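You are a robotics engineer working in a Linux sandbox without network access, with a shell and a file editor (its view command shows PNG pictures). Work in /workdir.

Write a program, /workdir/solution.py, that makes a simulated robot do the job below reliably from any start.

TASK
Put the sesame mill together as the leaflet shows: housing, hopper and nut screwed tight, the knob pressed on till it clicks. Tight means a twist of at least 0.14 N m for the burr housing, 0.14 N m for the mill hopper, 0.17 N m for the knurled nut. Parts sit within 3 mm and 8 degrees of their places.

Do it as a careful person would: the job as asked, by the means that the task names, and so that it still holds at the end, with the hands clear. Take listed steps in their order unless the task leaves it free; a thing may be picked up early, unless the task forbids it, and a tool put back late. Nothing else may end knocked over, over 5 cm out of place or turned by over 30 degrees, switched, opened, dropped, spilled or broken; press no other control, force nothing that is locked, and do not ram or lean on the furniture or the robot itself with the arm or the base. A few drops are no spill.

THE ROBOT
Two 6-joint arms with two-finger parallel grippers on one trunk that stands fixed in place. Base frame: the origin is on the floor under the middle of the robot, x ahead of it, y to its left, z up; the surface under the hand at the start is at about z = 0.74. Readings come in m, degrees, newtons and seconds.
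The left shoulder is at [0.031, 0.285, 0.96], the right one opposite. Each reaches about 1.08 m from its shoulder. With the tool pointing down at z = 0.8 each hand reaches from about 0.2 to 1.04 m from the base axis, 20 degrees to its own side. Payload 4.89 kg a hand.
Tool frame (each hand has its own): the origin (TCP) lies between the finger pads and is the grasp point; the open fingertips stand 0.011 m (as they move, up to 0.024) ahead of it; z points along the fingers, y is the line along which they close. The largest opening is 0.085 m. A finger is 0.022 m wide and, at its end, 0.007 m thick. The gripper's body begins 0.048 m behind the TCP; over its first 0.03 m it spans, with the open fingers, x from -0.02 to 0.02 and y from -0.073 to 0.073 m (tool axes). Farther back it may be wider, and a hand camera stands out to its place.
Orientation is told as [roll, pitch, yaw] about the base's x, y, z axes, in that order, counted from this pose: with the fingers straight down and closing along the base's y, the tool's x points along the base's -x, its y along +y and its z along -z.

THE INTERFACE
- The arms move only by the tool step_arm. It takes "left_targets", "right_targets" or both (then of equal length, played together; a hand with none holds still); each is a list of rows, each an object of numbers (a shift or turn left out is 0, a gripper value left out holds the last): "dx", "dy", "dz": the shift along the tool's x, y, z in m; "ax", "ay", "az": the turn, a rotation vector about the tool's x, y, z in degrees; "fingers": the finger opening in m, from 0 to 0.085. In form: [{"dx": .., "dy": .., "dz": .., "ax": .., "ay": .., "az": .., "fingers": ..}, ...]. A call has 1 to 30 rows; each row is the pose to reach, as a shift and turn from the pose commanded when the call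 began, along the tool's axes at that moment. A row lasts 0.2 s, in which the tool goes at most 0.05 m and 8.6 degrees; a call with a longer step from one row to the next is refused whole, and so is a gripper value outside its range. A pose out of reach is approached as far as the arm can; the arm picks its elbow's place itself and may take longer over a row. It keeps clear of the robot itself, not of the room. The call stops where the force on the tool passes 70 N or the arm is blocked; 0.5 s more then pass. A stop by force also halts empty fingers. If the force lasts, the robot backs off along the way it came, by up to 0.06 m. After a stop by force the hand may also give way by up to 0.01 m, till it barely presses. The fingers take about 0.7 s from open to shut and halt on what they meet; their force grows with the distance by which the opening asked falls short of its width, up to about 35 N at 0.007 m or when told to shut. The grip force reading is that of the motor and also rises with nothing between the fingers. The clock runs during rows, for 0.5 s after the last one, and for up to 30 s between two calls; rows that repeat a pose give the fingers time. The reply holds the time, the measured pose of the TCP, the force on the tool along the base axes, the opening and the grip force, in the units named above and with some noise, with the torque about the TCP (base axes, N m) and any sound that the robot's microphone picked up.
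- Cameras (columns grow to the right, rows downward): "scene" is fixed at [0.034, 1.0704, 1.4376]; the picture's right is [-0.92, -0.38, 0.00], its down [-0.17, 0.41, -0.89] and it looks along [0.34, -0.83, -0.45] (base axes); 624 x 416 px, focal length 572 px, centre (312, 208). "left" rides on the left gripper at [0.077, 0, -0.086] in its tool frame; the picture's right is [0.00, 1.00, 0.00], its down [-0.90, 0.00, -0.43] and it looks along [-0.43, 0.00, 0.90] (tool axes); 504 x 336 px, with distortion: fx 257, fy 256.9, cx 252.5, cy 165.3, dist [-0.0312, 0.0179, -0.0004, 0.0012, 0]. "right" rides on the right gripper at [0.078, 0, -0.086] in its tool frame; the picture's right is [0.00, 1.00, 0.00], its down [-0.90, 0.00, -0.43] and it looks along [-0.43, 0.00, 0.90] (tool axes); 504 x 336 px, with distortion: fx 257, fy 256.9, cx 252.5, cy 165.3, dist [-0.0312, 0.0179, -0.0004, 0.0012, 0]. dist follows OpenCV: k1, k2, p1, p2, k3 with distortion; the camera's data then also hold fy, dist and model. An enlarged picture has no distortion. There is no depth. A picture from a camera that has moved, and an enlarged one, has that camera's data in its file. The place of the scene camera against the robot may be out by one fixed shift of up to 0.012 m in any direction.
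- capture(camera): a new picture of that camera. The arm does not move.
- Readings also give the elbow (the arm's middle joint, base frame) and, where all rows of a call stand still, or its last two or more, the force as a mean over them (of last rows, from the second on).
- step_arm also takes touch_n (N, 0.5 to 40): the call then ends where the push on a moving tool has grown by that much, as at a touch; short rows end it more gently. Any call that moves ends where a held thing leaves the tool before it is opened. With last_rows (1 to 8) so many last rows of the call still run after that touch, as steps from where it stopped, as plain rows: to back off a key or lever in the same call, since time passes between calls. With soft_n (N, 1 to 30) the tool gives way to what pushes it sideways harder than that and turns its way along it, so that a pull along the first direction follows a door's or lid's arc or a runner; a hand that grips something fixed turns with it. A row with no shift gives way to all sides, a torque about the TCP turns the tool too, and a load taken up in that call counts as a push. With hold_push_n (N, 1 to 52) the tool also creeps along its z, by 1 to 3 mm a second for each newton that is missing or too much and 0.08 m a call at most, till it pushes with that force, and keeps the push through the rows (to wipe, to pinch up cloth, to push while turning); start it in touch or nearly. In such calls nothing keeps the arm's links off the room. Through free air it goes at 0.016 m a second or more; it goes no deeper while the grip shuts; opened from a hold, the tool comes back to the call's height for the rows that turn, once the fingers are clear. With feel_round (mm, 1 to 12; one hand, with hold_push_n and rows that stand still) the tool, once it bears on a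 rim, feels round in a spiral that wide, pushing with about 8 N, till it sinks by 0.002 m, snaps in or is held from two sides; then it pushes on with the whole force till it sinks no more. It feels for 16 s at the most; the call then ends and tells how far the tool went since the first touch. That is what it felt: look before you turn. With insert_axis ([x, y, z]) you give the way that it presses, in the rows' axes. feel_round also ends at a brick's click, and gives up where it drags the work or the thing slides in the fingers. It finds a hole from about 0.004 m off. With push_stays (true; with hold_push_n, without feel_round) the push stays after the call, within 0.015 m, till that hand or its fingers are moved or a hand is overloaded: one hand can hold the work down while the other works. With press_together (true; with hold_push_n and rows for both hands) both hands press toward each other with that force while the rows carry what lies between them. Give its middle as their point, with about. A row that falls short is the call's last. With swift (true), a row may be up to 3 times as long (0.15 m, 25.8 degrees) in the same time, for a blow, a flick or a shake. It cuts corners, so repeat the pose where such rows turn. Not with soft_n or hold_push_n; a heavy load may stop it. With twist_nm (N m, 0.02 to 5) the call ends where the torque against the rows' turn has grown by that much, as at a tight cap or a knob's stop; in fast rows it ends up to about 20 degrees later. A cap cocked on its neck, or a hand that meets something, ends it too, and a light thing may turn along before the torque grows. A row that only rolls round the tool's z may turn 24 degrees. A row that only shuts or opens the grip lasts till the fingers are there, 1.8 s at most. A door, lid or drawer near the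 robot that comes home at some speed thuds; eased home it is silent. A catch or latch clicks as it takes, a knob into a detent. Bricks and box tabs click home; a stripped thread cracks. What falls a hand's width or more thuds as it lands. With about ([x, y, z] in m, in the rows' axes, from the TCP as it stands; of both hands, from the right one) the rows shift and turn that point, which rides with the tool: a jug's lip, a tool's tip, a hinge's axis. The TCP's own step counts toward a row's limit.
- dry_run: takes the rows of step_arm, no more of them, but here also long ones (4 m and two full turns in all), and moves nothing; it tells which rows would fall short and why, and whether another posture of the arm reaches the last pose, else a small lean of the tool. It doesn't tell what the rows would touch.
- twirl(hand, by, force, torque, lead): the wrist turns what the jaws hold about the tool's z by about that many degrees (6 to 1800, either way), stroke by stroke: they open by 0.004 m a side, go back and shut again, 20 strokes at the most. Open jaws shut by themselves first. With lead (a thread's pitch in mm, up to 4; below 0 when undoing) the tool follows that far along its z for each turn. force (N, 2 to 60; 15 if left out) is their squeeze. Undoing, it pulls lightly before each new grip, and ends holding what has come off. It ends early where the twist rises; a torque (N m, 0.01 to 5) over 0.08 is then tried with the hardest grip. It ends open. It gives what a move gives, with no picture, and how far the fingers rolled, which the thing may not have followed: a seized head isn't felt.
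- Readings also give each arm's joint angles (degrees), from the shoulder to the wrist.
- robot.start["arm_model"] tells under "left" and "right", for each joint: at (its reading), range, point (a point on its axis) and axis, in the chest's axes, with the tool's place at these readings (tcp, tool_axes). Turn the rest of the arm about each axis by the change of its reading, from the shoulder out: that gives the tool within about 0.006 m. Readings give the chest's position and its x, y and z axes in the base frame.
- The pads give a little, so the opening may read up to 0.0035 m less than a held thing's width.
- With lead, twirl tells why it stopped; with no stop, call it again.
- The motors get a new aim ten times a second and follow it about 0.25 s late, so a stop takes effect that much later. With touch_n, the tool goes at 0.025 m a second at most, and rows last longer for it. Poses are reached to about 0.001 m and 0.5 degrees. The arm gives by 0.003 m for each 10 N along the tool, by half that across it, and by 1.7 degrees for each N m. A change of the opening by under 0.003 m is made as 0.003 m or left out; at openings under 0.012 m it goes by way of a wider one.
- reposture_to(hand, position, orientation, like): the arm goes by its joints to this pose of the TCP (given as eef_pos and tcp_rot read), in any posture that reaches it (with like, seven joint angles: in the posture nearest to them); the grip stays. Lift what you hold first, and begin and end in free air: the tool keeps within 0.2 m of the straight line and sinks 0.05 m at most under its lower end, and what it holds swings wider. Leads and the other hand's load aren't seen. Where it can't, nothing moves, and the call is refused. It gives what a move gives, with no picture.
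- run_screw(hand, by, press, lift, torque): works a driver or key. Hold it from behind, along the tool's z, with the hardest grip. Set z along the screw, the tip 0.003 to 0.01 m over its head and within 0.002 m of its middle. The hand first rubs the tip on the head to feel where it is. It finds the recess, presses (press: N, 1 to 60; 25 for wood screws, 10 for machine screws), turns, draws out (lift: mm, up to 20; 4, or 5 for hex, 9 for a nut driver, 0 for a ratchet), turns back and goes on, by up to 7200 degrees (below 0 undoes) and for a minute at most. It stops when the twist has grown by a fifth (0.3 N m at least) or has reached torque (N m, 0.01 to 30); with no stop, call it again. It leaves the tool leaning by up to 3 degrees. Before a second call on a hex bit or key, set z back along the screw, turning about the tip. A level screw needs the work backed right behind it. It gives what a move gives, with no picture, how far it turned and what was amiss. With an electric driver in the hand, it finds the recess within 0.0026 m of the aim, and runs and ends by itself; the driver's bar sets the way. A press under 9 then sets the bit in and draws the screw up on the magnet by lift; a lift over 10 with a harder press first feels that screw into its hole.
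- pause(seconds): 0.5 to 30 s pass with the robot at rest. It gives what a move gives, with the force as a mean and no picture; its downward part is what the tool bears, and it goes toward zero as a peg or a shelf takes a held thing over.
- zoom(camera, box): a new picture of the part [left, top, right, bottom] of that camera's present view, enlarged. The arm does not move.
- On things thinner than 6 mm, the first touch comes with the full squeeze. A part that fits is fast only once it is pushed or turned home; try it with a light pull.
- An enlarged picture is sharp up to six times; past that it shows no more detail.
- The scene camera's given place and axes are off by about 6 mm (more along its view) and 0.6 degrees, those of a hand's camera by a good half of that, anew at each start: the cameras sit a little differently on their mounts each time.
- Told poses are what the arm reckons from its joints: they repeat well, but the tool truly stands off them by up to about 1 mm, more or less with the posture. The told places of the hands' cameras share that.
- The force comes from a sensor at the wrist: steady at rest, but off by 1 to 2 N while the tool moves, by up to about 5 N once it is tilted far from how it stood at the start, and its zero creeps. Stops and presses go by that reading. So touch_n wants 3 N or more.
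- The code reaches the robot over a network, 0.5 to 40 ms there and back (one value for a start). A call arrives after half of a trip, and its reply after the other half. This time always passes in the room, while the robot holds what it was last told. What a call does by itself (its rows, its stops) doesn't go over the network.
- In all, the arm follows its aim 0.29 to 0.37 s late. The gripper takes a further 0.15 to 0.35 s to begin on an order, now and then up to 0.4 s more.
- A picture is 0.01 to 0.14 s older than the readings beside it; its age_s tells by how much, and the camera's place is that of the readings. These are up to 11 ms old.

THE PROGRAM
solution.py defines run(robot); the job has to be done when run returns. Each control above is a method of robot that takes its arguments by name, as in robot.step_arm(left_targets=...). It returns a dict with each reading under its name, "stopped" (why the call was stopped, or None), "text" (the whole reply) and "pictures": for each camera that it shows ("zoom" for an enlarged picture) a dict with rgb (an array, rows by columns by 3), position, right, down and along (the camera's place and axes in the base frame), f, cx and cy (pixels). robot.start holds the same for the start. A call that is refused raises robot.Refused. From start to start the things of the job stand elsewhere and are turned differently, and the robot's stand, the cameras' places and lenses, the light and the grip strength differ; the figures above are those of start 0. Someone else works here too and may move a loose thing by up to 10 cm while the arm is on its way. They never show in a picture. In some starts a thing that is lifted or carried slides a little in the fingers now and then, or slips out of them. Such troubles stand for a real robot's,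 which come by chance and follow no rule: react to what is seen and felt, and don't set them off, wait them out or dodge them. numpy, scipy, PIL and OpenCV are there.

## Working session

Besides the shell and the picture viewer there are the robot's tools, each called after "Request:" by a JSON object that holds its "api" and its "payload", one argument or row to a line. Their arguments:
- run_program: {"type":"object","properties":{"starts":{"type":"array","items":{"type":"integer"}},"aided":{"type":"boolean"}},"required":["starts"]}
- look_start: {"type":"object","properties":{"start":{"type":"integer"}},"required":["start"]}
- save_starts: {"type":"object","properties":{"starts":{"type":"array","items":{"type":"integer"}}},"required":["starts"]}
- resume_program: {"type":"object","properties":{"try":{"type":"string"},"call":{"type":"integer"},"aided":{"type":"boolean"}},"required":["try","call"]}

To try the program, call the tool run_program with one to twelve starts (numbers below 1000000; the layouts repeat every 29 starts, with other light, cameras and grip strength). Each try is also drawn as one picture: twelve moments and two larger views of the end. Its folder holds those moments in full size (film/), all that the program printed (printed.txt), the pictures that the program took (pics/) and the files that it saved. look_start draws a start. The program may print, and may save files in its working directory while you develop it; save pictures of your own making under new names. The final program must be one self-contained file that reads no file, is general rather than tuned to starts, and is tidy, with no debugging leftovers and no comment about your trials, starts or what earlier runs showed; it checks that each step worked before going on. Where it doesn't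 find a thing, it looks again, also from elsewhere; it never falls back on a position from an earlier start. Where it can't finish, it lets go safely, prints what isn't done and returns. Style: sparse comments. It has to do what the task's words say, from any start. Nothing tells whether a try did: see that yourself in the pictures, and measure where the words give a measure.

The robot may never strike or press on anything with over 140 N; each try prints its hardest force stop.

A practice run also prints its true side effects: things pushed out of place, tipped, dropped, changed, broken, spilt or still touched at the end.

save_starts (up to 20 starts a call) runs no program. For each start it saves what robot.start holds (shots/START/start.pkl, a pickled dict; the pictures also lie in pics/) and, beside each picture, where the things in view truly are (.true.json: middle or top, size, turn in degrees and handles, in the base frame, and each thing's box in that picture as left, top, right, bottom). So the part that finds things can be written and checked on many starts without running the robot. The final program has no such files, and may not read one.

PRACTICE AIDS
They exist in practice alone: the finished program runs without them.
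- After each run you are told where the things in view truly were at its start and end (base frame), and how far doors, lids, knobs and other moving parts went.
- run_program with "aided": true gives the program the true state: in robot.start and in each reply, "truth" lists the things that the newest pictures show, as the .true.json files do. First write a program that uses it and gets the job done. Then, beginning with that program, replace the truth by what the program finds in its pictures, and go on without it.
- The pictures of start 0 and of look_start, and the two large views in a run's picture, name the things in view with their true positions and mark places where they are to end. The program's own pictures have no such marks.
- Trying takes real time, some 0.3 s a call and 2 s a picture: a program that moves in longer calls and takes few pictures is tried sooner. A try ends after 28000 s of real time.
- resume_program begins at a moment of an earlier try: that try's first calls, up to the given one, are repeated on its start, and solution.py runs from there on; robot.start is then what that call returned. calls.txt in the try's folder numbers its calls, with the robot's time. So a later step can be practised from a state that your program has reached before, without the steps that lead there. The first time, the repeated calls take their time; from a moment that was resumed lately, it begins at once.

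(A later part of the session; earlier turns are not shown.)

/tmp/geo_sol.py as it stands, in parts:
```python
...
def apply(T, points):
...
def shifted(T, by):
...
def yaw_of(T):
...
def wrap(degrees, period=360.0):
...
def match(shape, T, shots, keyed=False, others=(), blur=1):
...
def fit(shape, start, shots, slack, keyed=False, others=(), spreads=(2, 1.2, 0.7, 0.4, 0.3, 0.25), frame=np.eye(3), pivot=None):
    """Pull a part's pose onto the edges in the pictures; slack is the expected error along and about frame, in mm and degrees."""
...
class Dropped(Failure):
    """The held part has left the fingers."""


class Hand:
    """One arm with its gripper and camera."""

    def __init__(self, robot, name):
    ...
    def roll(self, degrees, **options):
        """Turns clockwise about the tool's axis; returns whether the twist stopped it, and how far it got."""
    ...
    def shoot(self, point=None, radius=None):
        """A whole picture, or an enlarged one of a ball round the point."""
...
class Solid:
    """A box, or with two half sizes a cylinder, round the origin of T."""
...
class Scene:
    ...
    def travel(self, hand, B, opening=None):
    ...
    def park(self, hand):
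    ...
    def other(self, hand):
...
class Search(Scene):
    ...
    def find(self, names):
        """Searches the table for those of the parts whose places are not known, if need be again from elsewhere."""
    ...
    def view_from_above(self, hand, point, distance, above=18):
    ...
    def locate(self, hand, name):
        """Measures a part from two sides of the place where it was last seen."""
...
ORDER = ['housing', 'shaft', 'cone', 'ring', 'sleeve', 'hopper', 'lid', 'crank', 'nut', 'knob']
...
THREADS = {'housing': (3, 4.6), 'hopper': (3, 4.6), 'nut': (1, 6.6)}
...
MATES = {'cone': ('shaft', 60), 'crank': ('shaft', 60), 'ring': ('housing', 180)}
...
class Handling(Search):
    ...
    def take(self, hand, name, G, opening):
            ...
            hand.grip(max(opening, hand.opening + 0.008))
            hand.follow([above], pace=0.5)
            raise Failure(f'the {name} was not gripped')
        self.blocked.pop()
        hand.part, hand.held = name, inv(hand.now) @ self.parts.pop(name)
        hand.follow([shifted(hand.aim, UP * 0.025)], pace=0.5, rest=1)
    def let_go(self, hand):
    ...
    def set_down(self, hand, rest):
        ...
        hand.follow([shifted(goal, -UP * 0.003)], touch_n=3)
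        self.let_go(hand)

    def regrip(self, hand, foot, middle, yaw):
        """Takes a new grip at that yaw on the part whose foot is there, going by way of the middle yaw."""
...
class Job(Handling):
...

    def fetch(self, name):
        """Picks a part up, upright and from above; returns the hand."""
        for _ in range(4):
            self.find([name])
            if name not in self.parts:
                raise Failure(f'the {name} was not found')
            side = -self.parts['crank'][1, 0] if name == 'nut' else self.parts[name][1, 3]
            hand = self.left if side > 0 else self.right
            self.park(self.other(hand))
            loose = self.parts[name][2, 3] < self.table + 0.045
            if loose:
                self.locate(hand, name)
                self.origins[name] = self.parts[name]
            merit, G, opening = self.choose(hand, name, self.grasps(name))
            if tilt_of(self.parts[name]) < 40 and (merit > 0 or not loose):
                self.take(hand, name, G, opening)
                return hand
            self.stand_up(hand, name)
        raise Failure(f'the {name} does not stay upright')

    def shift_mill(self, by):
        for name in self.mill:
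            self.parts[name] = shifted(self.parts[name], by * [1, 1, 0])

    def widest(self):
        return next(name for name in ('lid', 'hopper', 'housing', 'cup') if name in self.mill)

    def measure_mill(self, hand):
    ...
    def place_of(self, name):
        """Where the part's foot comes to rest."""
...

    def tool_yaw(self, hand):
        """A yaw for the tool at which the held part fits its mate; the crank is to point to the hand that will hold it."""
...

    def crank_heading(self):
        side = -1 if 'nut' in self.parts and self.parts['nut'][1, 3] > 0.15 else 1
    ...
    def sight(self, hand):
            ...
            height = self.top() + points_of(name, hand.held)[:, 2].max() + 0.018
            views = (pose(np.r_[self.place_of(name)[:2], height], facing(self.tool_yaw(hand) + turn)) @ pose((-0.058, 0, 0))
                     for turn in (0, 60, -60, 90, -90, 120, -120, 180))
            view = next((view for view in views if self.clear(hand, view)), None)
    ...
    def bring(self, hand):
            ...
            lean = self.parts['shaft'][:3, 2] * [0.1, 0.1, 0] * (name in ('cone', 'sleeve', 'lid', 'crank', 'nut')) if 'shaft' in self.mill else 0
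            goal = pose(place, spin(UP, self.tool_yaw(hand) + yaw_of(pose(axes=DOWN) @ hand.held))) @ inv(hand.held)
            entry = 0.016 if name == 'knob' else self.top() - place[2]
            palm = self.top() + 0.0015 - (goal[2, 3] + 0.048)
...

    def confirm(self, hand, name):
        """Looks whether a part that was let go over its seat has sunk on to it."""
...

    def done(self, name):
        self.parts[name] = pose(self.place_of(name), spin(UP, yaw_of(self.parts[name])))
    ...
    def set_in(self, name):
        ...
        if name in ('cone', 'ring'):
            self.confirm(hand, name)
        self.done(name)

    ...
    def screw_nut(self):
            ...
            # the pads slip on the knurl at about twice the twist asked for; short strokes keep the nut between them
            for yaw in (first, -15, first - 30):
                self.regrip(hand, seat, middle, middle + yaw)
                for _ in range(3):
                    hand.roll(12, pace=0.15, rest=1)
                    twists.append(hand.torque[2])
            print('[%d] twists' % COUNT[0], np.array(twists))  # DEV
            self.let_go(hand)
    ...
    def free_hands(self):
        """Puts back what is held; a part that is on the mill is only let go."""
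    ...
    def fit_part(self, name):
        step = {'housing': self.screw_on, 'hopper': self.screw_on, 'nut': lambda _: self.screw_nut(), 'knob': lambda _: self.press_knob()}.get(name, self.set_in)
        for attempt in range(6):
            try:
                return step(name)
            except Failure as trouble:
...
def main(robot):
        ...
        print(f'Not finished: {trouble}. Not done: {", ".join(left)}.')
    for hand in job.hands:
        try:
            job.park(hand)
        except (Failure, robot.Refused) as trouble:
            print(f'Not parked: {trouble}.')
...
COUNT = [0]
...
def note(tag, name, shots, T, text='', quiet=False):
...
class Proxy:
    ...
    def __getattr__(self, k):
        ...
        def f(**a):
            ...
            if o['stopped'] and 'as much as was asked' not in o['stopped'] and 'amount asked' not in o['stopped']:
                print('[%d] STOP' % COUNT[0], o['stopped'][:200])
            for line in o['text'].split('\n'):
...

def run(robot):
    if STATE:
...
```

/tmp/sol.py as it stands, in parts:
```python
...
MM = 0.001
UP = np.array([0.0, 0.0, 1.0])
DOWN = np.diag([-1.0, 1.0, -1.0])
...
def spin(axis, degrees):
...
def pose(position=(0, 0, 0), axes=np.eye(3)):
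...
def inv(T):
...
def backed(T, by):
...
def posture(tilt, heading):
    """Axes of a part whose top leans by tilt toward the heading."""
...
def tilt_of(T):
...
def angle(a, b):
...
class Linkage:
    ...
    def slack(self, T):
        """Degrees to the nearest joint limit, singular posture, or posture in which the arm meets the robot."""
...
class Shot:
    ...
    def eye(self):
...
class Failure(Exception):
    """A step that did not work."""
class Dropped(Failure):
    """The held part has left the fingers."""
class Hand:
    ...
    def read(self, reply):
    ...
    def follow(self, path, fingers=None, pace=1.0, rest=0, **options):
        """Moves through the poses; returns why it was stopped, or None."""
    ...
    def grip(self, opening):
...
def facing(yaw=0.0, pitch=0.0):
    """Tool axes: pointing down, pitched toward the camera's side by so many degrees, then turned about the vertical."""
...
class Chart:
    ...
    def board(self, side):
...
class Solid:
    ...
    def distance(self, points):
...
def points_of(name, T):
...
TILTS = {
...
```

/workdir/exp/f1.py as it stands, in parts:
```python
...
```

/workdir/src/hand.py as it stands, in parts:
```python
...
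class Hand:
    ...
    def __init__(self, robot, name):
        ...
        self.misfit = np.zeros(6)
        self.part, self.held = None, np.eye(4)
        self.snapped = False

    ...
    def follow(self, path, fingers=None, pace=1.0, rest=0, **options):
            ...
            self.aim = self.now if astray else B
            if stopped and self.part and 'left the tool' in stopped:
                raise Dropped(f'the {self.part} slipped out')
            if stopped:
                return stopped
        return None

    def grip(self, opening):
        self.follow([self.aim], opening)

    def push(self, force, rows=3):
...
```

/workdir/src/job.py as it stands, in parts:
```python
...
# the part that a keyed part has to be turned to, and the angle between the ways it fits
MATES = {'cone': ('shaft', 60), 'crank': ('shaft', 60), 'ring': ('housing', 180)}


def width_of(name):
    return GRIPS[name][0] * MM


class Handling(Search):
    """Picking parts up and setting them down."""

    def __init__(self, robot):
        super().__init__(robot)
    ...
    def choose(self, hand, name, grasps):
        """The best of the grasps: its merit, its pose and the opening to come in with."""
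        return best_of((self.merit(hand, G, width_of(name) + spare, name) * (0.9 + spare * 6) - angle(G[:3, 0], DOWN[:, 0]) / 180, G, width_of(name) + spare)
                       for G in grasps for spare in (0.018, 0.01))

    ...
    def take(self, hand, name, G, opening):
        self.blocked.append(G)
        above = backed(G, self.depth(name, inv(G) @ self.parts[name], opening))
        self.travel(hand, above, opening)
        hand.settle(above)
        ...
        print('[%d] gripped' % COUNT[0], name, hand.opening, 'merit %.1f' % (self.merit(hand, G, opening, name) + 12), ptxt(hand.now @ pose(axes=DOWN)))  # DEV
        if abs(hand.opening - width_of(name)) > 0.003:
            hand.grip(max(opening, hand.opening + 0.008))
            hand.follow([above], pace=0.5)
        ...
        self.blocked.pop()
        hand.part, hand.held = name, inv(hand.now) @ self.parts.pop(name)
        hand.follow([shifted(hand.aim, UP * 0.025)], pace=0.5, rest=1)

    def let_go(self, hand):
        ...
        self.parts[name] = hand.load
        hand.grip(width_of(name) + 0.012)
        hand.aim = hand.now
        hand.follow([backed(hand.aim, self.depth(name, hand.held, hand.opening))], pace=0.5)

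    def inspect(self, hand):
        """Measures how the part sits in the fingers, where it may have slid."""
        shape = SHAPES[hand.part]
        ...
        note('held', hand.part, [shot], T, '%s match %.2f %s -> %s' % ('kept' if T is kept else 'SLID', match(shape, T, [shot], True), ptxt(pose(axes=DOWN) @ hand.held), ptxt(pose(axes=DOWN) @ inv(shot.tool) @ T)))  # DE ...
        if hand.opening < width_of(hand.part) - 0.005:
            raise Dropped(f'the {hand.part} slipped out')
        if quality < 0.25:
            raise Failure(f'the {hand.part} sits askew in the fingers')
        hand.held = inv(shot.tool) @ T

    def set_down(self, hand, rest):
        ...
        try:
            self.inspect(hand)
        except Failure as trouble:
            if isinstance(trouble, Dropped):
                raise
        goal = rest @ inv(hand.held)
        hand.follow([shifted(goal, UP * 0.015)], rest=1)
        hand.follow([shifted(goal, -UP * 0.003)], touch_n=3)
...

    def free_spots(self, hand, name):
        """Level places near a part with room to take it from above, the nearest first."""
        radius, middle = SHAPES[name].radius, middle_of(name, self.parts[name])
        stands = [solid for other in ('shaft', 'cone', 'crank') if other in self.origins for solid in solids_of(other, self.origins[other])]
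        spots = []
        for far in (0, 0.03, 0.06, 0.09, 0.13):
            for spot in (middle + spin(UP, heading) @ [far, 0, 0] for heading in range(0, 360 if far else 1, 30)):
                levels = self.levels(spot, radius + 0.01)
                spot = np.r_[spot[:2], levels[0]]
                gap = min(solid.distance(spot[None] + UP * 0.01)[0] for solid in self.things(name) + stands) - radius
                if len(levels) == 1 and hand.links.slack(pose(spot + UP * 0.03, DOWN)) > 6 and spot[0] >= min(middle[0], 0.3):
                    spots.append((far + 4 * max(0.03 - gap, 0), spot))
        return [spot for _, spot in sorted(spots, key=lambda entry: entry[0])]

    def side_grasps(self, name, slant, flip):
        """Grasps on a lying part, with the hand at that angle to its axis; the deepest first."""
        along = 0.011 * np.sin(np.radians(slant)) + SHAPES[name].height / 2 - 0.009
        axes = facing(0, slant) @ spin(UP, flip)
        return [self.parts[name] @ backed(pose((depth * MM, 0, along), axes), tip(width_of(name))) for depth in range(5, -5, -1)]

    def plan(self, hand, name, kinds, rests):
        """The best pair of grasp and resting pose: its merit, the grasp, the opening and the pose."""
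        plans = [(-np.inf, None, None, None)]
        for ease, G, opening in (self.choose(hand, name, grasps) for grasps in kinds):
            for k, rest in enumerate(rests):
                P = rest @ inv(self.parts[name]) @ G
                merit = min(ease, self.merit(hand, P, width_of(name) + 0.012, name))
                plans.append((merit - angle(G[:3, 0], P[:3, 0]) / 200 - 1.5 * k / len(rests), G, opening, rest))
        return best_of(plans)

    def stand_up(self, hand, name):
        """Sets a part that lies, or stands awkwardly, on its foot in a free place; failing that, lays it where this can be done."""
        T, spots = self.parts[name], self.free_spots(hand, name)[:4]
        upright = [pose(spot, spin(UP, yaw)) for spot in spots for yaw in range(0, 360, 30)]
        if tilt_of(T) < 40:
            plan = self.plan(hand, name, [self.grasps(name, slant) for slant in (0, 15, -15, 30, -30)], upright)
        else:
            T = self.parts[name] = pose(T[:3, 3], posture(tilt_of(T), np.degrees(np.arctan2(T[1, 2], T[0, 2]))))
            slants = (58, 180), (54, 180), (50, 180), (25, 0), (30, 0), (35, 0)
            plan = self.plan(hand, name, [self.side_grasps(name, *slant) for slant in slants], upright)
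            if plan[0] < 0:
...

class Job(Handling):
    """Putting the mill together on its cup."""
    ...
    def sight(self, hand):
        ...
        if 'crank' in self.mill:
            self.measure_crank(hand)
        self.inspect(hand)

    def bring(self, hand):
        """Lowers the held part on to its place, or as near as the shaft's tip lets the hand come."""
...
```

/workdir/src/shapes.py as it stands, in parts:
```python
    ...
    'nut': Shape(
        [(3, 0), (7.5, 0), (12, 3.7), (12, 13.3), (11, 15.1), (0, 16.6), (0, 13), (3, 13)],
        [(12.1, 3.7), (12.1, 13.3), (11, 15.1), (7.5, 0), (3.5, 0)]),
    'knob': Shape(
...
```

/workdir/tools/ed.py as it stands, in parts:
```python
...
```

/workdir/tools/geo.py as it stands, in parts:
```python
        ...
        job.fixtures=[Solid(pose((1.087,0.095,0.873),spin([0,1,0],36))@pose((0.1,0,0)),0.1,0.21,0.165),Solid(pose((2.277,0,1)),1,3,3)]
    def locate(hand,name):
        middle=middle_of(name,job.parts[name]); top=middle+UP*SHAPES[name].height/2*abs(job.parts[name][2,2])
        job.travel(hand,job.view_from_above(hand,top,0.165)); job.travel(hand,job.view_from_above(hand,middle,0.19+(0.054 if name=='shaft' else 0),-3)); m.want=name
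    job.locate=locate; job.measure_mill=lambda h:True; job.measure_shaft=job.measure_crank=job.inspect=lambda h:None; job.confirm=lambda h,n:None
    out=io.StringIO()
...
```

View /tmp/m.png

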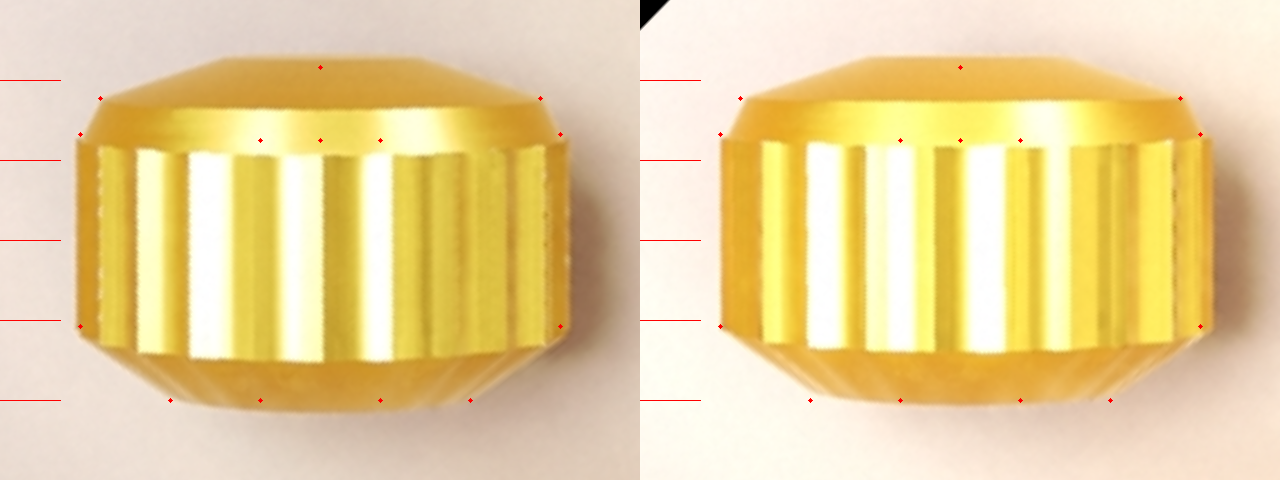

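```bash
cd /workdir && cat > /tmp/e3.py <<'EOF'
exec(open('/workdir/tools/ed.py').read())
sub('shapes', """        [(3, 0), (7.5, 0), (12, 3.7), (12, 13.3), (11, 15.1), (0, 16.6), (0, 13), (3, 13)],
        [(12.1, 3.7), (12.1, 13.3), (11, 15.1), (7.5, 0), (3.5, 0)]),""",
"""        [(3, 0), (6.9, 0), (12.1, 3.4), (12.1, 13.1), (10.9, 15.1), (4.8, 17), (0, 17), (0, 13), (3, 13)],
        [(12.1, 3.4), (12.1, 13.1), (10.9, 15.1), (6.9, 0), (3.5, 0)]),""")
# hand
sub('hand', "        self.part, self.held = None, np.eye(4)\n", "        self.part, self.held, self.width = None, np.eye(4), 0.0\n")
sub('hand', """            if stopped and self.part and 'left the tool' in stopped:
                raise Dropped(f'the {self.part} slipped out')
            if stopped:
                return stopped
        return None
""", """            if stopped and self.part and 'left the tool' in stopped:
                self.read(self.robot.pause(seconds=1))
            if self.part and fingers is None and self.opening < self.width - 0.005:
                name, self.part = self.part, None
                raise Dropped(f'the {name} slipped out')
            if stopped:
                return stopped
        return None
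""")
# job
sub('job', """MATES = {'cone': ('shaft', 60), 'crank': ('shaft', 60), 'ring': ('housing', 180)}
""", """MATES = {'cone': ('shaft', 60), 'crank': ('shaft', 60), 'ring': ('housing', 180)}
# the block, peg and rests on which parts are kept: middle in the part's frame, half sizes
STANDS = {'shaft': ((0, 0, 0.005), (0.018, 0.006)), 'cone': ((0, 0, 0.007), (0.004, 0.007)), 'crank': ((0.034, 0, -0.005), (0.04, 0.019, 0.005))}
""")
sub('job', """    return GRIPS[name][0] * MM
""", """    return GRIPS[name][0] * MM


def span_of(name, T):
    \"\"\"The most that may come between the jaws; a lying part is gripped wherever it can be.\"\"\"
    return 2 * np.hypot(*points_of(name, np.eye(4))[:, :2].T).max() if lies(T) else width_of(name)
""")
sub('job', """        return best_of((self.merit(hand, G, width_of(name) + spare, name) * (0.9 + spare * 6) - angle(G[:3, 0], DOWN[:, 0]) / 180, G, width_of(name) + spare)
                       for G in grasps for spare in (0.018, 0.01))""",
"""        span = span_of(name, self.parts[name])
        return best_of((self.merit(hand, G, span + spare, name) * (0.9 + spare * 6) - angle(G[:3, 0], DOWN[:, 0]) / 180, G, span + spare)
                       for G in grasps for spare in (0.018, 0.01))""")
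sub('job', """        self.blocked.append(G)
        above""", """        self.blocked.append(G)
        self.upset.add(name)
        above""")
sub('job', """        if abs(hand.opening - width_of(name)) > 0.003:
            hand.grip(max(opening""", """        if not width_of(name) - 0.003 < hand.opening < span_of(name, self.parts[name]) + 0.003:
            hand.grip(max(opening""")
sub('job', "        hand.part, hand.held = name, inv(hand.now) @ self.parts.pop(name)\n", "        hand.part, hand.held, hand.width = name, inv(hand.now) @ self.parts.pop(name), hand.opening\n")
sub('job', "        hand.grip(width_of(name) + 0.012)\n        hand.aim = hand.now\n        hand.follow([backed(hand.aim, self.depth(", "        hand.grip(hand.width + 0.012)\n        hand.aim = hand.now\n        hand.follow([backed(hand.aim, self.depth(")
sub('job', """        if hand.opening < width_of(hand.part) - 0.005:
            raise Dropped(f'the {hand.part} slipped out')
        if quality < 0.25:
            raise Failure(f'the {hand.part} sits askew in the fingers')
        hand.held = inv(shot.tool) @ T
""", """        if quality > 0.25:
            hand.held = inv(shot.tool) @ T
        return quality > 0.25
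""")
sub('job', '''"""Measures how the part sits in the fingers, where it may have slid."""''', '''"""Whether the part shows in the fingers; measures how it sits there, as it may have slid."""''')
sub('job', """        try:
            self.inspect(hand)
        except Failure as trouble:
            if isinstance(trouble, Dropped):
                raise
        goal""", """        self.inspect(hand)
        goal""")
sub('job', """            self.measure_crank(hand)
        self.inspect(hand)
""", """            self.measure_crank(hand)
        if not self.inspect(hand):
            raise Failure(f'the {name} sits askew in the fingers')
""")
span('job', "    def free_spots(self", "class Job(", '''    def free_spots(self, hand, name):
        """Level places near a part, well inside the table, with room to take it from above; the nearest first."""
        radius, middle = SHAPES[name].radius, middle_of(name, self.parts[name])
        front, centre = min(board[0] for board in self.boards) - 0.1, np.mean([board[1] for board in self.boards])
        spots = []
        for far in (0, 0.03, 0.06, 0.09, 0.13):
            for spot in (middle + spin(UP, heading) @ [far, 0, 0] for heading in range(0, 360 if far else 1, 30)):
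                levels = self.levels(spot, radius + 0.01)
                spot = np.r_[spot[:2], levels[0]]
                gap = min(solid.distance(spot[None] + UP * 0.01)[0] for solid in self.things(name)) - radius
                inside = spot[0] > front and abs(spot[1] - centre) < 0.47
                if len(levels) == 1 and hand.links.slack(pose(spot + UP * 0.03, DOWN)) > 6 and (inside or not far):
                    spots.append((far + 4 * max(0.03 - gap, 0) + 0.07 * (not inside), spot))
        return [spot for _, spot in sorted(spots, key=lambda entry: entry[0])]

    def side_grasps(self, name, frame, slant, flip):
        """Grasps across a part that come in along the frame's x, at that angle to its axis; the deepest first."""
        height = SHAPES[name].height
        along = 0.011 * np.sin(np.radians(slant)) + max(height / 2 - 0.009, 0.011 if name == 'cone' else 0.0025)
        axes = facing(0, slant) @ spin(UP, flip)
        return [frame @ backed(pose((depth * MM, 0, along if slant < 110 else height - along), axes), tip(span_of(name, frame)))
                for depth in range(5, -5, -1)]

    def plan(self, hand, name, frame, kinds, rests):
        """The best pair of a grasp and a resting pose for the frame: its merit, the grasp, the opening and the part's pose."""
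        plans, T = [(-np.inf, None, None, None)], self.parts[name]
        for ease, G, opening in (self.choose(hand, name, grasps) for grasps in kinds):
            for k, rest in enumerate(rests if ease > -6 else []):
                P = rest @ inv(frame) @ G
                merit = min(ease, self.merit(hand, P, span_of(name, T) + 0.012, name))
                plans.append((merit - angle(G[:3, 0], P[:3, 0]) / 200 - 1.5 * k / len(rests), G, opening, rest @ inv(frame) @ T))
        return best_of(plans)

    def lying_places(self, hand, name, spots):
        """Poses on its side from which a part can be stood up."""
        poses = [T for spot in spots for T in self.guesses(name, spot, [t for t in TILTS[name] + FALLEN.get(name, ()) if 60 < t < 120], True)]
        return [T for T in poses if self.merit(hand, self.side_grasps(name, T, *SLANTS[0])[-1], span_of(name, T) + 0.018, name) > 12]

    def stand_up(self, hand, name):
        """Sets a part that lies, or stands awkwardly, on its foot in a free place; failing that, lays it where this can be done."""
        T, spots = self.parts[name], self.free_spots(hand, name)[:4]
        upright = [pose(spot, spin(UP, yaw)) for spot in spots for yaw in range(0, 360, 30)]
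        frame = level_frame(T)
        if not lies(T):
            plan = self.plan(hand, name, T, [self.grasps(name, slant) for slant in (0, 15, -15, 30, -30)], upright)
        elif tilt_of(T) > 140:
            lying = self.lying_places(hand, name, spots[:2])
            frames = [T @ pose(axes=spin(UP, turn)) for turn in range(0, 360, 45)]
            plan = best_of(self.plan(hand, name, F, [self.side_grasps(name, F, *slant) for slant in ((130, 0), (140, 0), (130, 180))], lying)
                           for F in frames)
        else:
            plan = self.plan(hand, name, frame, [self.side_grasps(name, frame, *slant) for slant in SLANTS], upright)
            if plan[0] < 0:
                kinds = [self.side_grasps(name, frame, tilt_of(T) + lean, flip) for lean in (0, 10, -20) for flip in (0, 180)]
                plan = best_of([plan, self.plan(hand, name, frame, kinds, self.lying_places(hand, name, spots))])
        merit, G, opening, rest = plan
        if merit < -6:
            raise Failure(f'the {name} cannot be reached')
        print('stand up', merit, ptxt(G @ pose(axes=DOWN)), ptxt(rest), ptxt(rest @ inv(T) @ G @ pose(axes=DOWN)))  # DEV
        self.origins[name] = rest
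        self.take(hand, name, G, opening)
        self.set_down(hand, rest)


''')
sub('job', """

def width_of(name):""", """# for standing a part up: the hand's angle to the part's axis, and its roll
SLANTS = (58, 180), (54, 180), (50, 180), (25, 0), (30, 0), (35, 0)


def level_frame(T):
    \"\"\"The pose of a lying part, turned about its axis till its x points down.\"\"\"
    return pose(T[:3, 3], posture(tilt_of(T), np.degrees(np.arctan2(T[1, 2], T[0, 2]))))


def width_of(name):""")
EOF
python /tmp/e3.py; grep -n "Dropped" src/*.py
```

```text
src/hand.py:7:class Dropped(Failure):
src/hand.py:69:                raise Dropped(f'the {name} slipped out')
src/job.py:477:            except Dropped:
src/job.py:508:                if isinstance(trouble, Dropped):
```

```bash
cd /workdir && cat > /tmp/e4.py <<'EOF'
exec(open('/workdir/tools/ed.py').read())
sub('hand', """                name, self.part = self.part, None
                raise Dropped(f'the {name} slipped out')
""", """                name, self.part = self.part, None
                self.grip(self.width + 0.012)
                raise Dropped(self, name)
""")
sub('hand', '''    """The held part has left the fingers."""
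''', '''    """The held part has left the fingers."""

    def __init__(self, hand, name):
        super().__init__(f'the {name} slipped out')
        self.hand = hand
''')
span('job', "    def fetch(self", "    def shift_mill(", '''    def fetch(self, name):
        """Picks a part up so that it can be brought in upright; returns the hand."""
        for _ in range(5):
            self.find([name])
            if name not in self.parts:
                raise Failure(f'the {name} was not found')
            side = -self.parts['crank'][1, 0] if name == 'nut' and not lies(self.parts[name]) else self.parts[name][1, 3]
            hand = self.left if side > 0 else self.right
            self.park(self.other(hand))
            loose = name == 'cup' or not self.over_place(name, self.parts[name])
            if loose:
                self.locate(hand, name)
                if name in STANDS and name not in self.origins:
                    self.fixtures.append(Solid(self.parts[name] @ pose(STANDS[name][0]), *STANDS[name][1]))
                self.origins[name] = self.parts[name]
            T = self.parts[name]
            # the shaft does not stand by itself
            aslant = name == 'shaft' and lies(T)
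            grasps = [G for slant in SLANTS for G in self.side_grasps(name, level_frame(T), *slant)] if aslant else self.grasps(name)
            merit, G, opening = self.choose(hand, name, grasps)
            if name == 'shaft' or not lies(T) and (merit > 0 or not loose):
                self.take(hand, name, G, opening)
                return hand
            self.stand_up(hand, name)
        raise Failure(f'the {name} does not stay upright')

''')
span('job', "    def tool_yaw(self", "    def crank_heading(", '''    def over_place(self, name, T):
        return np.linalg.norm(T[:2, 3] - self.place_of(name)[:2]) < 0.012

    def goal(self, hand, yaw):
        """The tool's pose at about that yaw with the held part in its place."""
        return pose(self.place_of(hand.part), spin(UP, yaw + yaw_of(pose(axes=DOWN) @ hand.held))) @ inv(hand.held)

    def tool_yaw(self, hand):
        """A yaw for the tool at which the held part fits its mate; the crank is to point to the hand that will hold it."""
        name, grip = hand.part, yaw_of(pose(axes=DOWN) @ hand.held)
        if name == 'nut':
            return yaw_of(self.parts['crank'])
        if name == 'shaft':
            return max(range(-180, 180, 30), key=lambda yaw: self.merit(hand, self.goal(hand, yaw), 0.02, name) - abs(yaw) / 60)
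        wanted = wrap(self.crank_heading() - grip) if name == 'crank' else 110 if name in THREADS else 0
        if name in MATES:
            mate, period = MATES[name]
            return wanted + wrap(yaw_of(self.parts[mate]) - grip - wanted, period)
        return wanted

''')
sub('job', """            views = (pose(np.r_[self.place_of(name)[:2], height], facing(self.tool_yaw(hand) + turn)) @ pose((-0.058, 0, 0))
                     for turn in (0, 60, -60, 90, -90, 120, -120, 180))""",
"""            over = pose(np.r_[self.place_of(name)[:2], height], facing(self.tool_yaw(hand)))
            views = (over @ pose(axes=spin(UP, -turn)) @ pose((-0.058, 0, 0)) for turn in (0, 60, -60, 90, -90, 120, -120, 180))""")
sub('job', "            goal = pose(place, spin(UP, self.tool_yaw(hand) + yaw_of(pose(axes=DOWN) @ hand.held))) @ inv(hand.held)\n", "            goal = self.goal(hand, self.tool_yaw(hand))\n")
span('job', "    def confirm(self", "    def done(self", '''    def look_at_seat(self, hand, name):
        """How well a part shows in or just over its place, and its pose there."""
        shape, others = SHAPES[name], self.others(name)
        seat = pose(self.place_of(name), spin(UP, yaw_of(self.parts[name])))
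        shot = hand.shoot(middle_of(name, seat), 0.08 if name == 'crank' else shape.reach + 0.012)
        poses = [fit(shape, shifted(seat, UP * up * MM), [shot], [0.2, 0.2, 3, 0.3, 0.3, 3], True, others, (1, 0.6, 0.3)) for up in (0, 2, 4, 6, 8)]
        quality, T = best_of((match(shape, T, [shot], True, others), T) for T in poses)
        note('check', name, [shot], T, 'match %.2f up %.1f' % (quality, (T[2, 3] - seat[2, 3]) / MM))  # DEV
        return quality, T

    def sunk(self, name, T):
        return T[2, 3] - self.place_of(name)[2] < 0.0025

    def fell_in(self, hand, name):
        """Whether a part that slipped out has fallen into its place and needs nothing more."""
        if not self.over_place(name, hand.load):
            return False
        self.parts[name] = pose(self.place_of(name), spin(UP, yaw_of(hand.load)))
        self.travel(hand, self.view_from_above(hand, apply(self.parts[name], UP * SHAPES[name].height), 0.19, 8))
        quality, self.parts[name] = self.look_at_seat(hand, name)
        if quality < 0.35:
            del self.parts[name]
        return quality >= 0.35 and self.sunk(name, self.parts[name]) and name not in (*THREADS, 'knob')

''')
sub('job', """            self.confirm(hand, name)
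""", """            quality, self.parts[name] = self.look_at_seat(hand, name)
            if quality > 0.25 and not self.sunk(name, self.parts[name]):
                raise Failure(f'the {name} has not sunk to its seat')
""")
sub('job', """            for yaw in (first, -15, first - 30):
                self.regrip(hand, seat, middle, middle + yaw)
                for _ in range(3):
                    hand.roll(12, pace=0.15, rest=1)
                    twists.append(hand.torque[2])
""", """            while len(twists) < 27 and max(twists, default=0) < 0.2:
                for yaw in (first, -15, first - 30):
                    self.regrip(hand, seat, middle, middle + yaw)
                    for _ in range(3):
                        hand.roll(12, pace=0.15, rest=1)
                        twists.append(hand.torque[2])
""")
sub('job', """        self.let_go(hand)
        self.mill.append('knob')
        hand.grip(0.013)""", """        self.let_go(hand)
        hand.grip(0.013)""")
sub('job', """        hand.follow([above], pace=0.5)
        if not hand.snapped:
            raise Failure('the knob did not click')
""", """        hand.follow([above], 0.04, pace=0.5)
        if not touched:
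            del self.parts['knob']
            raise Failure('the knob has fallen off its pin')
        self.mill.append('knob')
        if not hand.snapped:
            raise Failure('the knob did not click')
""")
sub('job', """            except Dropped:
                hand.part = None

""", """            except Dropped as trouble:
                print(f'On the way back {trouble}.')

""")
span('job', "        for attempt in range(6):\n            try:\n                return step(name)", "def run(robot)", '''        for attempt in range(8):
            try:
                return step(name)
            except Failure as trouble:
                self.upset.add(name)
                self.free_hands()
                if name in self.mill or attempt == 7:
                    raise
                if isinstance(trouble, Dropped) and self.fell_in(trouble.hand, name):
                    return self.done(name)
                if attempt in (2, 5):
                    self.parts.pop(name, None)
                print(f'Again: {trouble}.')


''')
sub('job', """    for hand in job.hands:
        try:
            job.park(hand)
""", """    for hand in job.hands * 2:
        try:
            job.park(hand)
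""")
sub('dev', "print('[%d] STOP' % COUNT[0], o['stopped'][:200])", "print('[%d] STOP' % COUNT[0], o['left_gripper_width'], o['right_gripper_width'], o['stopped'][:200])")
EOF
python /tmp/e4.py; sed -i 's/job.measure_shaft=job.measure_crank=job.inspect=lambda h:None; job.confirm=lambda h,n:None/job.measure_shaft=job.measure_crank=job.inspect=lambda h:True; job.look_at_seat=lambda h,n:(1,job.seat(n))/' tools/geo.py
python tools/build.py --exp exp/f1.py --out /tmp/geo_sol.py && (SOL=/tmp/geo_sol.py python tools/geo.py $(seq 0 14) > /tmp/g1.txt 2>&1 & SOL=/tmp/geo_sol.py python tools/geo.py $(seq 15 28) > /tmp/g2.txt 2>&1; wait); cat /tmp/g1.txt /tmp/g2.txt | cut -c1-260
```

```text
0 ok rows 1669 calls 267 slack 4.0 ('lid', 'right', '(227.5 -208.5 829.2 t0.0>2 y-0.0)', 'travel', 'locate') leaflet 42 ('sleeve',) [] [] 14s
1 ok rows 1610 calls 257 slack 16.0 ('knob', 'right', '(419.0 -509.0 772.7 t0.0>57 y-0.0)', 'take', 'fetch') leaflet 58 ('crank',) [] [] 13s
2 ok rows 1597 calls 255 slack 10.0 ('housing', 'left', '(387.0 360.0 773.3 t0.0>0 y4.0)', 'take', 'fetch') leaflet 10 ('sleeve',) [] [] 15s
3 ok rows 1567 calls 255 slack 15.0 ('hopper', 'right', '(420.0 -388.0 794.3 t0.0>85 y-6.0)', 'take', 'fetch') leaflet 50 ('crank',) [] [] 13s
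4 ok rows 1560 calls 256 slack 16.0 ('housing', 'left', '(410.0 284.0 770.3 t0.0>-85 y1.0)', 'take', 'fetch') leaflet 182 ('knob',) [] [] 16s
5 ok rows 1605 calls 266 slack 6.0 ('sleeve', 'left', '(240.7 231.0 853.1 t0.0>0 y-0.0)', 'travel', 'locate') leaflet 27 ('knob',) [] [] 15s
6 ok rows 1581 calls 256 slack 12.0 ('ring', 'left', '(312.0 187.0 789.2 t0.0>0 y6.0)', 'take', 'fetch') leaflet 18 ('knob',) [] [] 14s
7 ok rows 1585 calls 255 slack 15.0 ('sleeve', 'left', '(415.0 344.0 797.6 t0.0>0 y-5.0)', 'take', 'fetch') leaflet 54 ('hopper',) [] [] 14s
8 ok rows 1754 calls 277 slack 6.0 ('prep', 'left', '(891.5 66.0 864.6 t0.0>-68 y45.0)', 'travel', 'locate') leaflet 44 ('ring',) [] [] 16s
9 ok rows 1689 calls 266 slack 19.0 ('sleeve', 'left', '(446.0 473.0 797.6 t0.0>-90 y-6.0)', 'take', 'fetch') leaflet 54 ('knob',) [] [] 18s
10 ok rows 1617 calls 257 slack 19.0 ('nut', 'right', '(700.0 37.0 902.4 t0.0>-2 y-178.6)', 'regrip', 'screw_nut') leaflet 197 ('sleeve',) [] [] 15s
11 ok rows 1605 calls 255 slack 8.0 ('lid', 'right', '(381.0 -420.0 774.3 t0.0>-178 y-0.0)', 'take', 'fetch') leaflet 63 ('sleeve',) [] [] 13s
12 ok rows 1732 calls 277 slack 2.0 ('lid', 'right', '(280.5 -445.8 831.6 t15.0>-90 y90.0)', 'travel', 'locate') leaflet 46 ('hopper',) [] [] 18s
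13 ok rows 1593 calls 257 slack 15.0 ('knob', 'right', '(725.4 141.8 945.9 t0.0>-107 y-0.0)', 'travel', 'sight') leaflet 45 ('ring',) [] [] 14s
14 ok rows 1558 calls 254 slack 20.0 ('hopper', 'right', '(450.0 -451.0 795.3 t0.0>0 y4.0)', 'take', 'fetch') leaflet 52 ('sleeve',) [] [] 14s
15 ok rows 1590 calls 257 slack 3.0 ('hopper', 'right', '(282.0 -247.0 795.3 t0.0>0 y5.0)', 'take', 'fetch') leaflet 34 ('housing',) [] [] 12s
16 ok rows 1695 calls 267 slack 5.0 ('ring', 'left', '(352.0 453.0 789.2 t0.0>0 y4.0)', 'take', 'fetch') leaflet 46 ('hopper',) [] [] 17s
17 ok rows 1717 calls 277 slack 3.0 ('sleeve', 'left', '(282.8 279.4 828.6 t0.0>0 y-0.0)', 'travel', 'locate') leaflet 51 ('housing',) [] [] 29s
18 ok rows 1657 calls 257 slack 22.0 ('knob', 'right', '(682.3 -225.1 774.4 t58.0>-120 y-120.0)', 'let_go', 'set_down') leaflet 22 ('ring',) [] [] 15s
19 ok rows 1636 calls 268 slack 3.0 ('knob', 'right', '(357.4 -173.9 798.8 t25.0>-120 y60.0)', 'travel', 'take') leaflet 82 ('shaft',) [] [] 16s
20 ok rows 1594 calls 256 slack 21.0 ('lid', 'right', '(458.0 -495.0 774.3 t0.0>-180 y0.0)', 'take', 'fetch') leaflet 290 ('sleeve',) [] [] 14s
21 ok rows 1710 calls 279 slack 3.0 ('sleeve', 'left', '(326.0 341.0 797.6 t0.0>0 y7.0)', 'take', 'fetch') leaflet 35 ('knob',) [] [] 15s
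22 ok rows 1617 calls 255 slack 16.0 ('knob', 'right', '(431.0 -406.0 781.7 t0.0>-117 y-0.0)', 'take', 'fetch') leaflet 47 ('housing',) [] [] 15s
23 ok rows 1637 calls 256 slack 9.0 ('knob', 'right', '(444.3 -113.1 834.4 t58.0>-120 y-120.0)', 'travel', 'locate') leaflet 60 ('housing',) [] [] 13s
24 ok rows 1655 calls 266 slack 5.0 ('hopper', 'right', '(317.7 -428.8 852.9 t0.0>0 y0.0)', 'travel', 'locate') leaflet 72 ('housing',) [] [] 17s
25 ok rows 1635 calls 255 slack 15.0 ('lid', 'right', '(416.0 -511.0 775.3 t0.0>0 y-5.0)', 'take', 'fetch') leaflet 85 ('crank',) [] [] 13s
26 ok rows 1699 calls 259 slack 24.0 ('nut', 'right', '(599.0 -98.0 903.8 t0.0>0 y170.0)', 'regrip', 'screw_nut') leaflet 45 ('crank',) [] [] 14s
27 ok rows 1575 calls 256 slack 24.0 ('nut', 'left', '(614.1 159.8 872.0 t52.0>95 y-85.0)', 'screw_nut', '<lambda>') leaflet 160 ('knob',) [] [] 12s
28 ok rows 1554 calls 255 slack 19.0 ('knob', 'right', '(545.6 -356.0 802.6 t25.0>-180 y-0.0)', 'let_go', 'set_down') leaflet 86 ('crank',) [] [] 14s
```

```bash
cd /workdir && python - <<'EOF'
s=open('tools/geo.py').read()
s=s.replace("    def locate(hand,name):", """    if os.environ.get('FALL'):
        rng=np.random.default_rng(i)
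        for name in STANDS:
            job.fixtures.append(Solid(job.parts[name]@pose(STANDS[name][0]),*STANDS[name][1])); job.origins[name]=job.parts[name]
        fit0=job.fit_part
        def fit_part(name):
            if name in FALLEN:
                tilt=FALLEN[name][(i+ORDER.index(name))%len(FALLEN[name])]
                for _ in range(100):
                    mid=middle_of(name,job.parts[name])+np.r_[rng.normal(0,0.035,2),0]
                    if len(job.levels(mid,SHAPES[name].radius))>1: continue
                    P=job.guesses(name,mid,(tilt,),True); P=P[rng.integers(len(P))]@pose(axes=spin(UP,rng.uniform(0,360)))
                    if min(s.distance(points_of(name,P)).min() for s in job.things(name))>0.005 and mid[0]>job.boards[0][0]-0.15: break
                job.parts[name]=P; print('fallen',name,ptxt(P))
            fit0(name)
        job.fit_part=fit_part
    def locate(hand,name):""")
open('tools/geo.py','w').write(s)
EOF
(FALL=1 SOL=/tmp/geo_sol.py V='fallen|stand up|Again' timeout 550 python tools/geo.py 0 1 2 3 > /tmp/g1.txt 2>&1 & FALL=1 SOL=/tmp/geo_sol.py timeout 550 python tools/geo.py 4 5 6 7 9 > /tmp/g2.txt 2>&1; wait); head -60 /tmp/g1.txt | cut -c1-200; cat /tmp/g2.txt | cut -c1-360
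```

```text
fallen housing (312.9 147.7 778.2 t90.0>60 y-30.0)
stand up 17.211930623255164 (327.0 172.0 782.8 t60.0>60 y60.0) (350.4 160.7 749.0 t0.0>63 y28.6) (348.1 156.7 777.1 t30.0>-120 y60.0)
fallen shaft (420.9 234.8 756.5 t92.0>-24 y-111.0)
fallen cone (500.3 289.2 761.1 t98.0>90 y-178.8)
stand up 17.083933910435505 (500.3 327.8 769.8 t73.0>90 y90.0) (530.3 302.3 749.0 t0.0>58 y111.8) (518.2 295.3 786.0 t25.0>-150 y30.0)
fallen ring (490.0 62.5 764.0 t180.0>0 y93.8)
stand up 17.470618662690974 (498.4 63.1 766.0 t40.0>4 y3.8) (478.0 62.5 760.4 t90.0>0 y90.0) (476.0 62.5 768.8 t50.0>180 y0.0)
stand up 15.399410632733378 (501.4 62.5 770.1 t32.0>0 y-180.0) (490.0 62.5 740.0 t0.0>180 y90.0) (477.4 62.5 763.4 t58.0>180 y-180.0)
fallen hopper (388.6 -260.2 799.0 t180.0>0 y34.4)
stand up 17.0118987197141 (394.6 -256.0 786.8 t40.0>34 y34.4) (401.1 -281.8 778.2 t90.0>120 y-19.8) (394.9 -271.2 785.5 t50.0>-60 y120.0)
stand up 16.97641239625523 (382.0 -248.9 781.2 t55.0>120 y120.0) (388.6 -260.2 749.0 t0.0>-138 y-60.0) (391.6 -265.4 787.0 t35.0>-60 y120.0)
fallen lid (276.5 -167.4 769.0 t90.0>90 y-0.0)
stand up 17.051741302415426 (276.5 -145.4 780.4 t32.0>90 y-90.0) (336.5 -158.9 740.0 t0.0>0 y-41.1) (342.1 -168.8 762.1 t58.0>-60 y-60.0)
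fallen nut (364.9 -291.7 761.1 t90.0>-30 y60.0)
stand up 17.010281255934682 (389.3 -305.9 773.7 t55.0>-30 y-30.0) (372.2 -296.0 749.0 t0.0>0 y56.3) (372.2 -283.4 777.2 t35.0>90 y-90.0)
stand up 16.18428293448079 (405.0 -522.2 764.0 t58.0>90 y90.0) (420.0 -512.0 740.0 t0.0>84 y60.0) (415.0 -520.7 772.1 t25.0>-120 y60.0)
0 ok rows 2380 calls 351 slack 4.0 ('shaft', 'left', '(500.7 199.3 806.9 t34.0>-24 y156.0)', 'travel', 'take') leaflet 29 ('ring',) [] [] 50s
fallen housing (398.1 119.8 770.0 t180.0>0 y128.1)
stand up 17.37256503674097 (405.4 118.9 767.8 t40.0>-7 y-6.9) (415.1 112.3 769.2 t90.0>30 y120.0) (417.0 113.4 776.5 t50.0>-150 y30.0)
stand up 16.94419423842739 (438.3 125.6 775.9 t40.0>30 y-150.0) (428.1 119.8 740.0 t0.0>-175 y45.0) (418.4 119.8 766.8 t50.0>-180 y-180.0)
fallen shaft (657.5 207.6 756.5 t92.0>180 y90.0)
fallen cone (479.4 333.3 775.3 t180.0>0 y-173.1)
stand up 13.980950784416079 (477.8 346.3 783.6 t50.0>97 y96.9) (479.4 320.3 761.1 t98.0>90 y180.0) (479.4 313.9 775.2 t32.0>-90 y90.0)
stand up 17.075697223282763 (479.4 356.0 776.3 t40.0>90 y-90.0) (479.4 333.3 749.0 t0.0>-70 y150.0) (467.9 313.4 781.8 t58.0>-120 y-120.0)
fallen ring (531.1 298.9 769.4 t90.0>90 y-0.0)
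stand up 17.113454947960367 (531.1 325.2 779.3 t55.0>90 y90.0) (531.1 310.9 749.0 t0.0>130 y-105.2) (526.1 302.3 775.4 t35.0>-120 y60.0)
fallen hopper (527.3 -117.4 769.2 t90.0>150 y60.0)
stand up 17.31429227268266 (496.5 -99.6 780.5 t32.0>150 y-30.0) (535.6 -104.9 740.0 t0.0>172 y39.6) (541.2 -114.6 775.5 t58.0>-60 y-60.0)
fallen lid (507.5 -71.4 757.0 t180.0>0 y165.7)
stand up 17.455999693351682 (518.6 -74.2 764.4 t40.0>-14 y-14.3) (473.0 -86.4 769.0 t90.0>0 y-0.6) (465.7 -86.4 780.4 t50.0>-180 y0.0)
stand up 17.388444444444442 (497.6 -86.4 772.1 t55.0>-0 y-0.0) (481.5 -86.4 740.0 t0.0>180 y-0.0) (475.4 -86.4 764.6 t35.0>180 y-0.0)
fallen nut (469.0 -381.7 766.0 t180.0>0 y157.6)
stand up 16.682188098261772 (461.6 -363.9 776.7 t40.0>113 y112.6) (469.0 -390.2 761.1 t90.0>90 y180.0) (469.0 -400.9 780.3 t50.0>-90 y90.0)
stand up 17.10025 (469.0 -365.8 777.2 t32.0>90 y-90.0) (469.0 -381.7 749.0 t0.0>-115 y-135.0) (469.0 -400.8 773.4 t58.0>-90 y-90.0)
stand up 16.938396936581398 (417.1 -519.7 769.6 t25.0>-100 y80.0) (419.0 -509.0 740.0 t0.0>-164 y-150.0) (432.9 -500.9 767.9 t58.0>30 y30.0)
1 ok rows 2509 calls 370 slack 13.0 ('housing', 'left', '(389.0 119.8 833.4 t50.0>-180 y-180.0)', 'travel', 'locate') leaflet 45 ('lid',) ['shaft-1.7'] [] 65s
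fallen housing (457.1 362.1 778.2 t90.0>30 y120.0)
stand up 17.197781255934682 (481.4 376.1 784.2 t55.0>30 y30.0) (470.1 369.6 749.0 t0.0>180 y-123.4) (470.1 363.6 777.0 t35.0>-90 y90.0)
fallen shaft (555.3 225.8 756.5 t92.0>60 y-31.1)
fallen cone (574.7 296.5 761.1 t98.0>180 y98.4)
stand up 16.353707803186314 (539.4 296.5 776.4 t40.0>180 y0.0) (561.7 296.5 749.0 t0.0>122 y13.3) (579.0 286.5 781.8 t58.0>-30 y-30.0)
fallen ring (600.7 131.0 764.0 t180.0>0 y-42.2)
stand up -1.555016780580188 (583.3 130.2 766.0 t40.0>-177 y-177.2) (611.1 137.0 760.4 t90.0>-150 y-60.0) (612.8 138.0 777.8 t50.0>30 y-150.0)
stand up 17.155980489206932 (589.6 124.6 768.3 t40.0>-150 y30.0) (600.7 131.0 740.0 t0.0>55 y-75.0) (606.2 140.5 764.8 t50.0>60 y60.0)
fallen hopper (786.3 -295.9 790.0 t180.0>0 y98.4)
stand up 17.241533738541424 (776.7 -297.3 776.8 t50.0>-172 y8.4) (786.3 -320.9 769.2 t90.0>90 y-0.0) (786.3 -307.7 778.9 t40.0>-90 y-90.0)
stand up 17.114241302415426 (786.3 -285.4 777.5 t32.0>90 y-90.0) (786.3 -295.9 740.0 t0.0>-16 y-30.0) (780.7 -305.7 775.5 t58.0>-120 y-120.0)
fallen lid (469.2 -356.0 778.0 t90.0>150 y-120.0)
stand up 15.168610868561926 (447.8 -343.7 783.7 t60.0>150 y150.0) (491.9 -351.8 749.0 t0.0>172 y124.6) (494.7 -356.7 773.7 t30.0>-60 y120.0)
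fallen nut (565.8 -195.4 761.1 t90.0>-150 y-60.0)
stand up 17.25179227268266 (544.7 -207.6 777.2 t32.0>-150 y30.0) (558.4 -199.7 749.0 t0.0>90 y-140.3) (574.5 -199.7 773.4 t58.0>-0 y-0.0)
stand up 17.29827089770106 (532.1 -43.0 766.5 t48.0>-53 y-53.0) (523.0 -31.0 740.0 t0.0>-76 y-0.0) (510.4 -31.0 771.7 t35.0>-180 y-0.0)
2 ok rows 2348 calls 348 slack 3.0 ('lid', 'right', '(427.6 -340.6 834.6 t47.3>148 y108.9)', 'travel', 'take') leaflet 10 ('sleeve',) [] [] 46s
fallen housing (690.4 22.6 770.0 t180.0>0 y-108.5)
stand up 17.197411133961893 (697.0 25.8 767.8 t40.0>27 y26.5) (690.4 7.6 769.2 t90.0>90 y-0.0) (690.4 9.8 776.5 t50.0>-90 y90.0)
stand up 16.72282424900769 (690.4 33.0 784.5 t32.0>90 y-90.0) (705.4 48.5 740.0 t0.0>-85 y-15.0) (689.6 39.4 765.5 t58.0>-150 y-150.0)
fallen shaft (698.4 137.9 756.5 t92.0>150 y-117.7)
fallen cone (532.6 249.1 775.3 t180.0>0 y-164.3)
stand up 17.113039827127782 (516.2 244.4 783.6 t50.0>-164 y15.7) (543.9 242.6 761.1 t98.0>150 y150.0) (548.9 239.6 779.2 t32.0>-30 y-30.0)
stand up 15.480903926554772 (513.0 260.4 776.3 t40.0>150 y-30.0) (532.6 249.1 749.0 t0.0>0 y-60.0) (544.1 229.1 781.8 t58.0>-60 y-60.0)
4 ok rows 2191 calls 346 slack 8.0 ('hopper', 'right', '(714.9 -588.4 828.0 t55.0>-0 y-0.0)', 'travel', 'take') leaflet 130 ('ring',) ['cone11.3'] [] 53s
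5 ok rows 2554 calls 381 slack 6.0 ('sleeve', 'left', '(240.7 231.0 853.1 t0.0>22 y0.0)', 'travel', 'locate') leaflet 13 ('shaft',) [] [] 63s
6 ok rows 2427 calls 374 slack 6.0 ('housing', 'left', '(454.4 157.2 863.3 t32.0>-0 y-180.0)', 'travel', 'take') leaflet 8 ('lid',) [] [] 57s
7 ok rows 2465 calls 369 slack 14.0 ('ring', 'left', '(532.5 333.6 811.5 t32.0>180 y0.0)', 'travel', 'take') leaflet 33 ('hopper',) ['shaft-2.6'] [] 66s
9 ok rows 2616 calls 381 slack 13.0 ('nut', 'right', '(664.0 -231.8 839.5 t32.0>30 y-150.0)', 'travel', 'take') leaflet 17 ('shaft',) [] [] 70s
```

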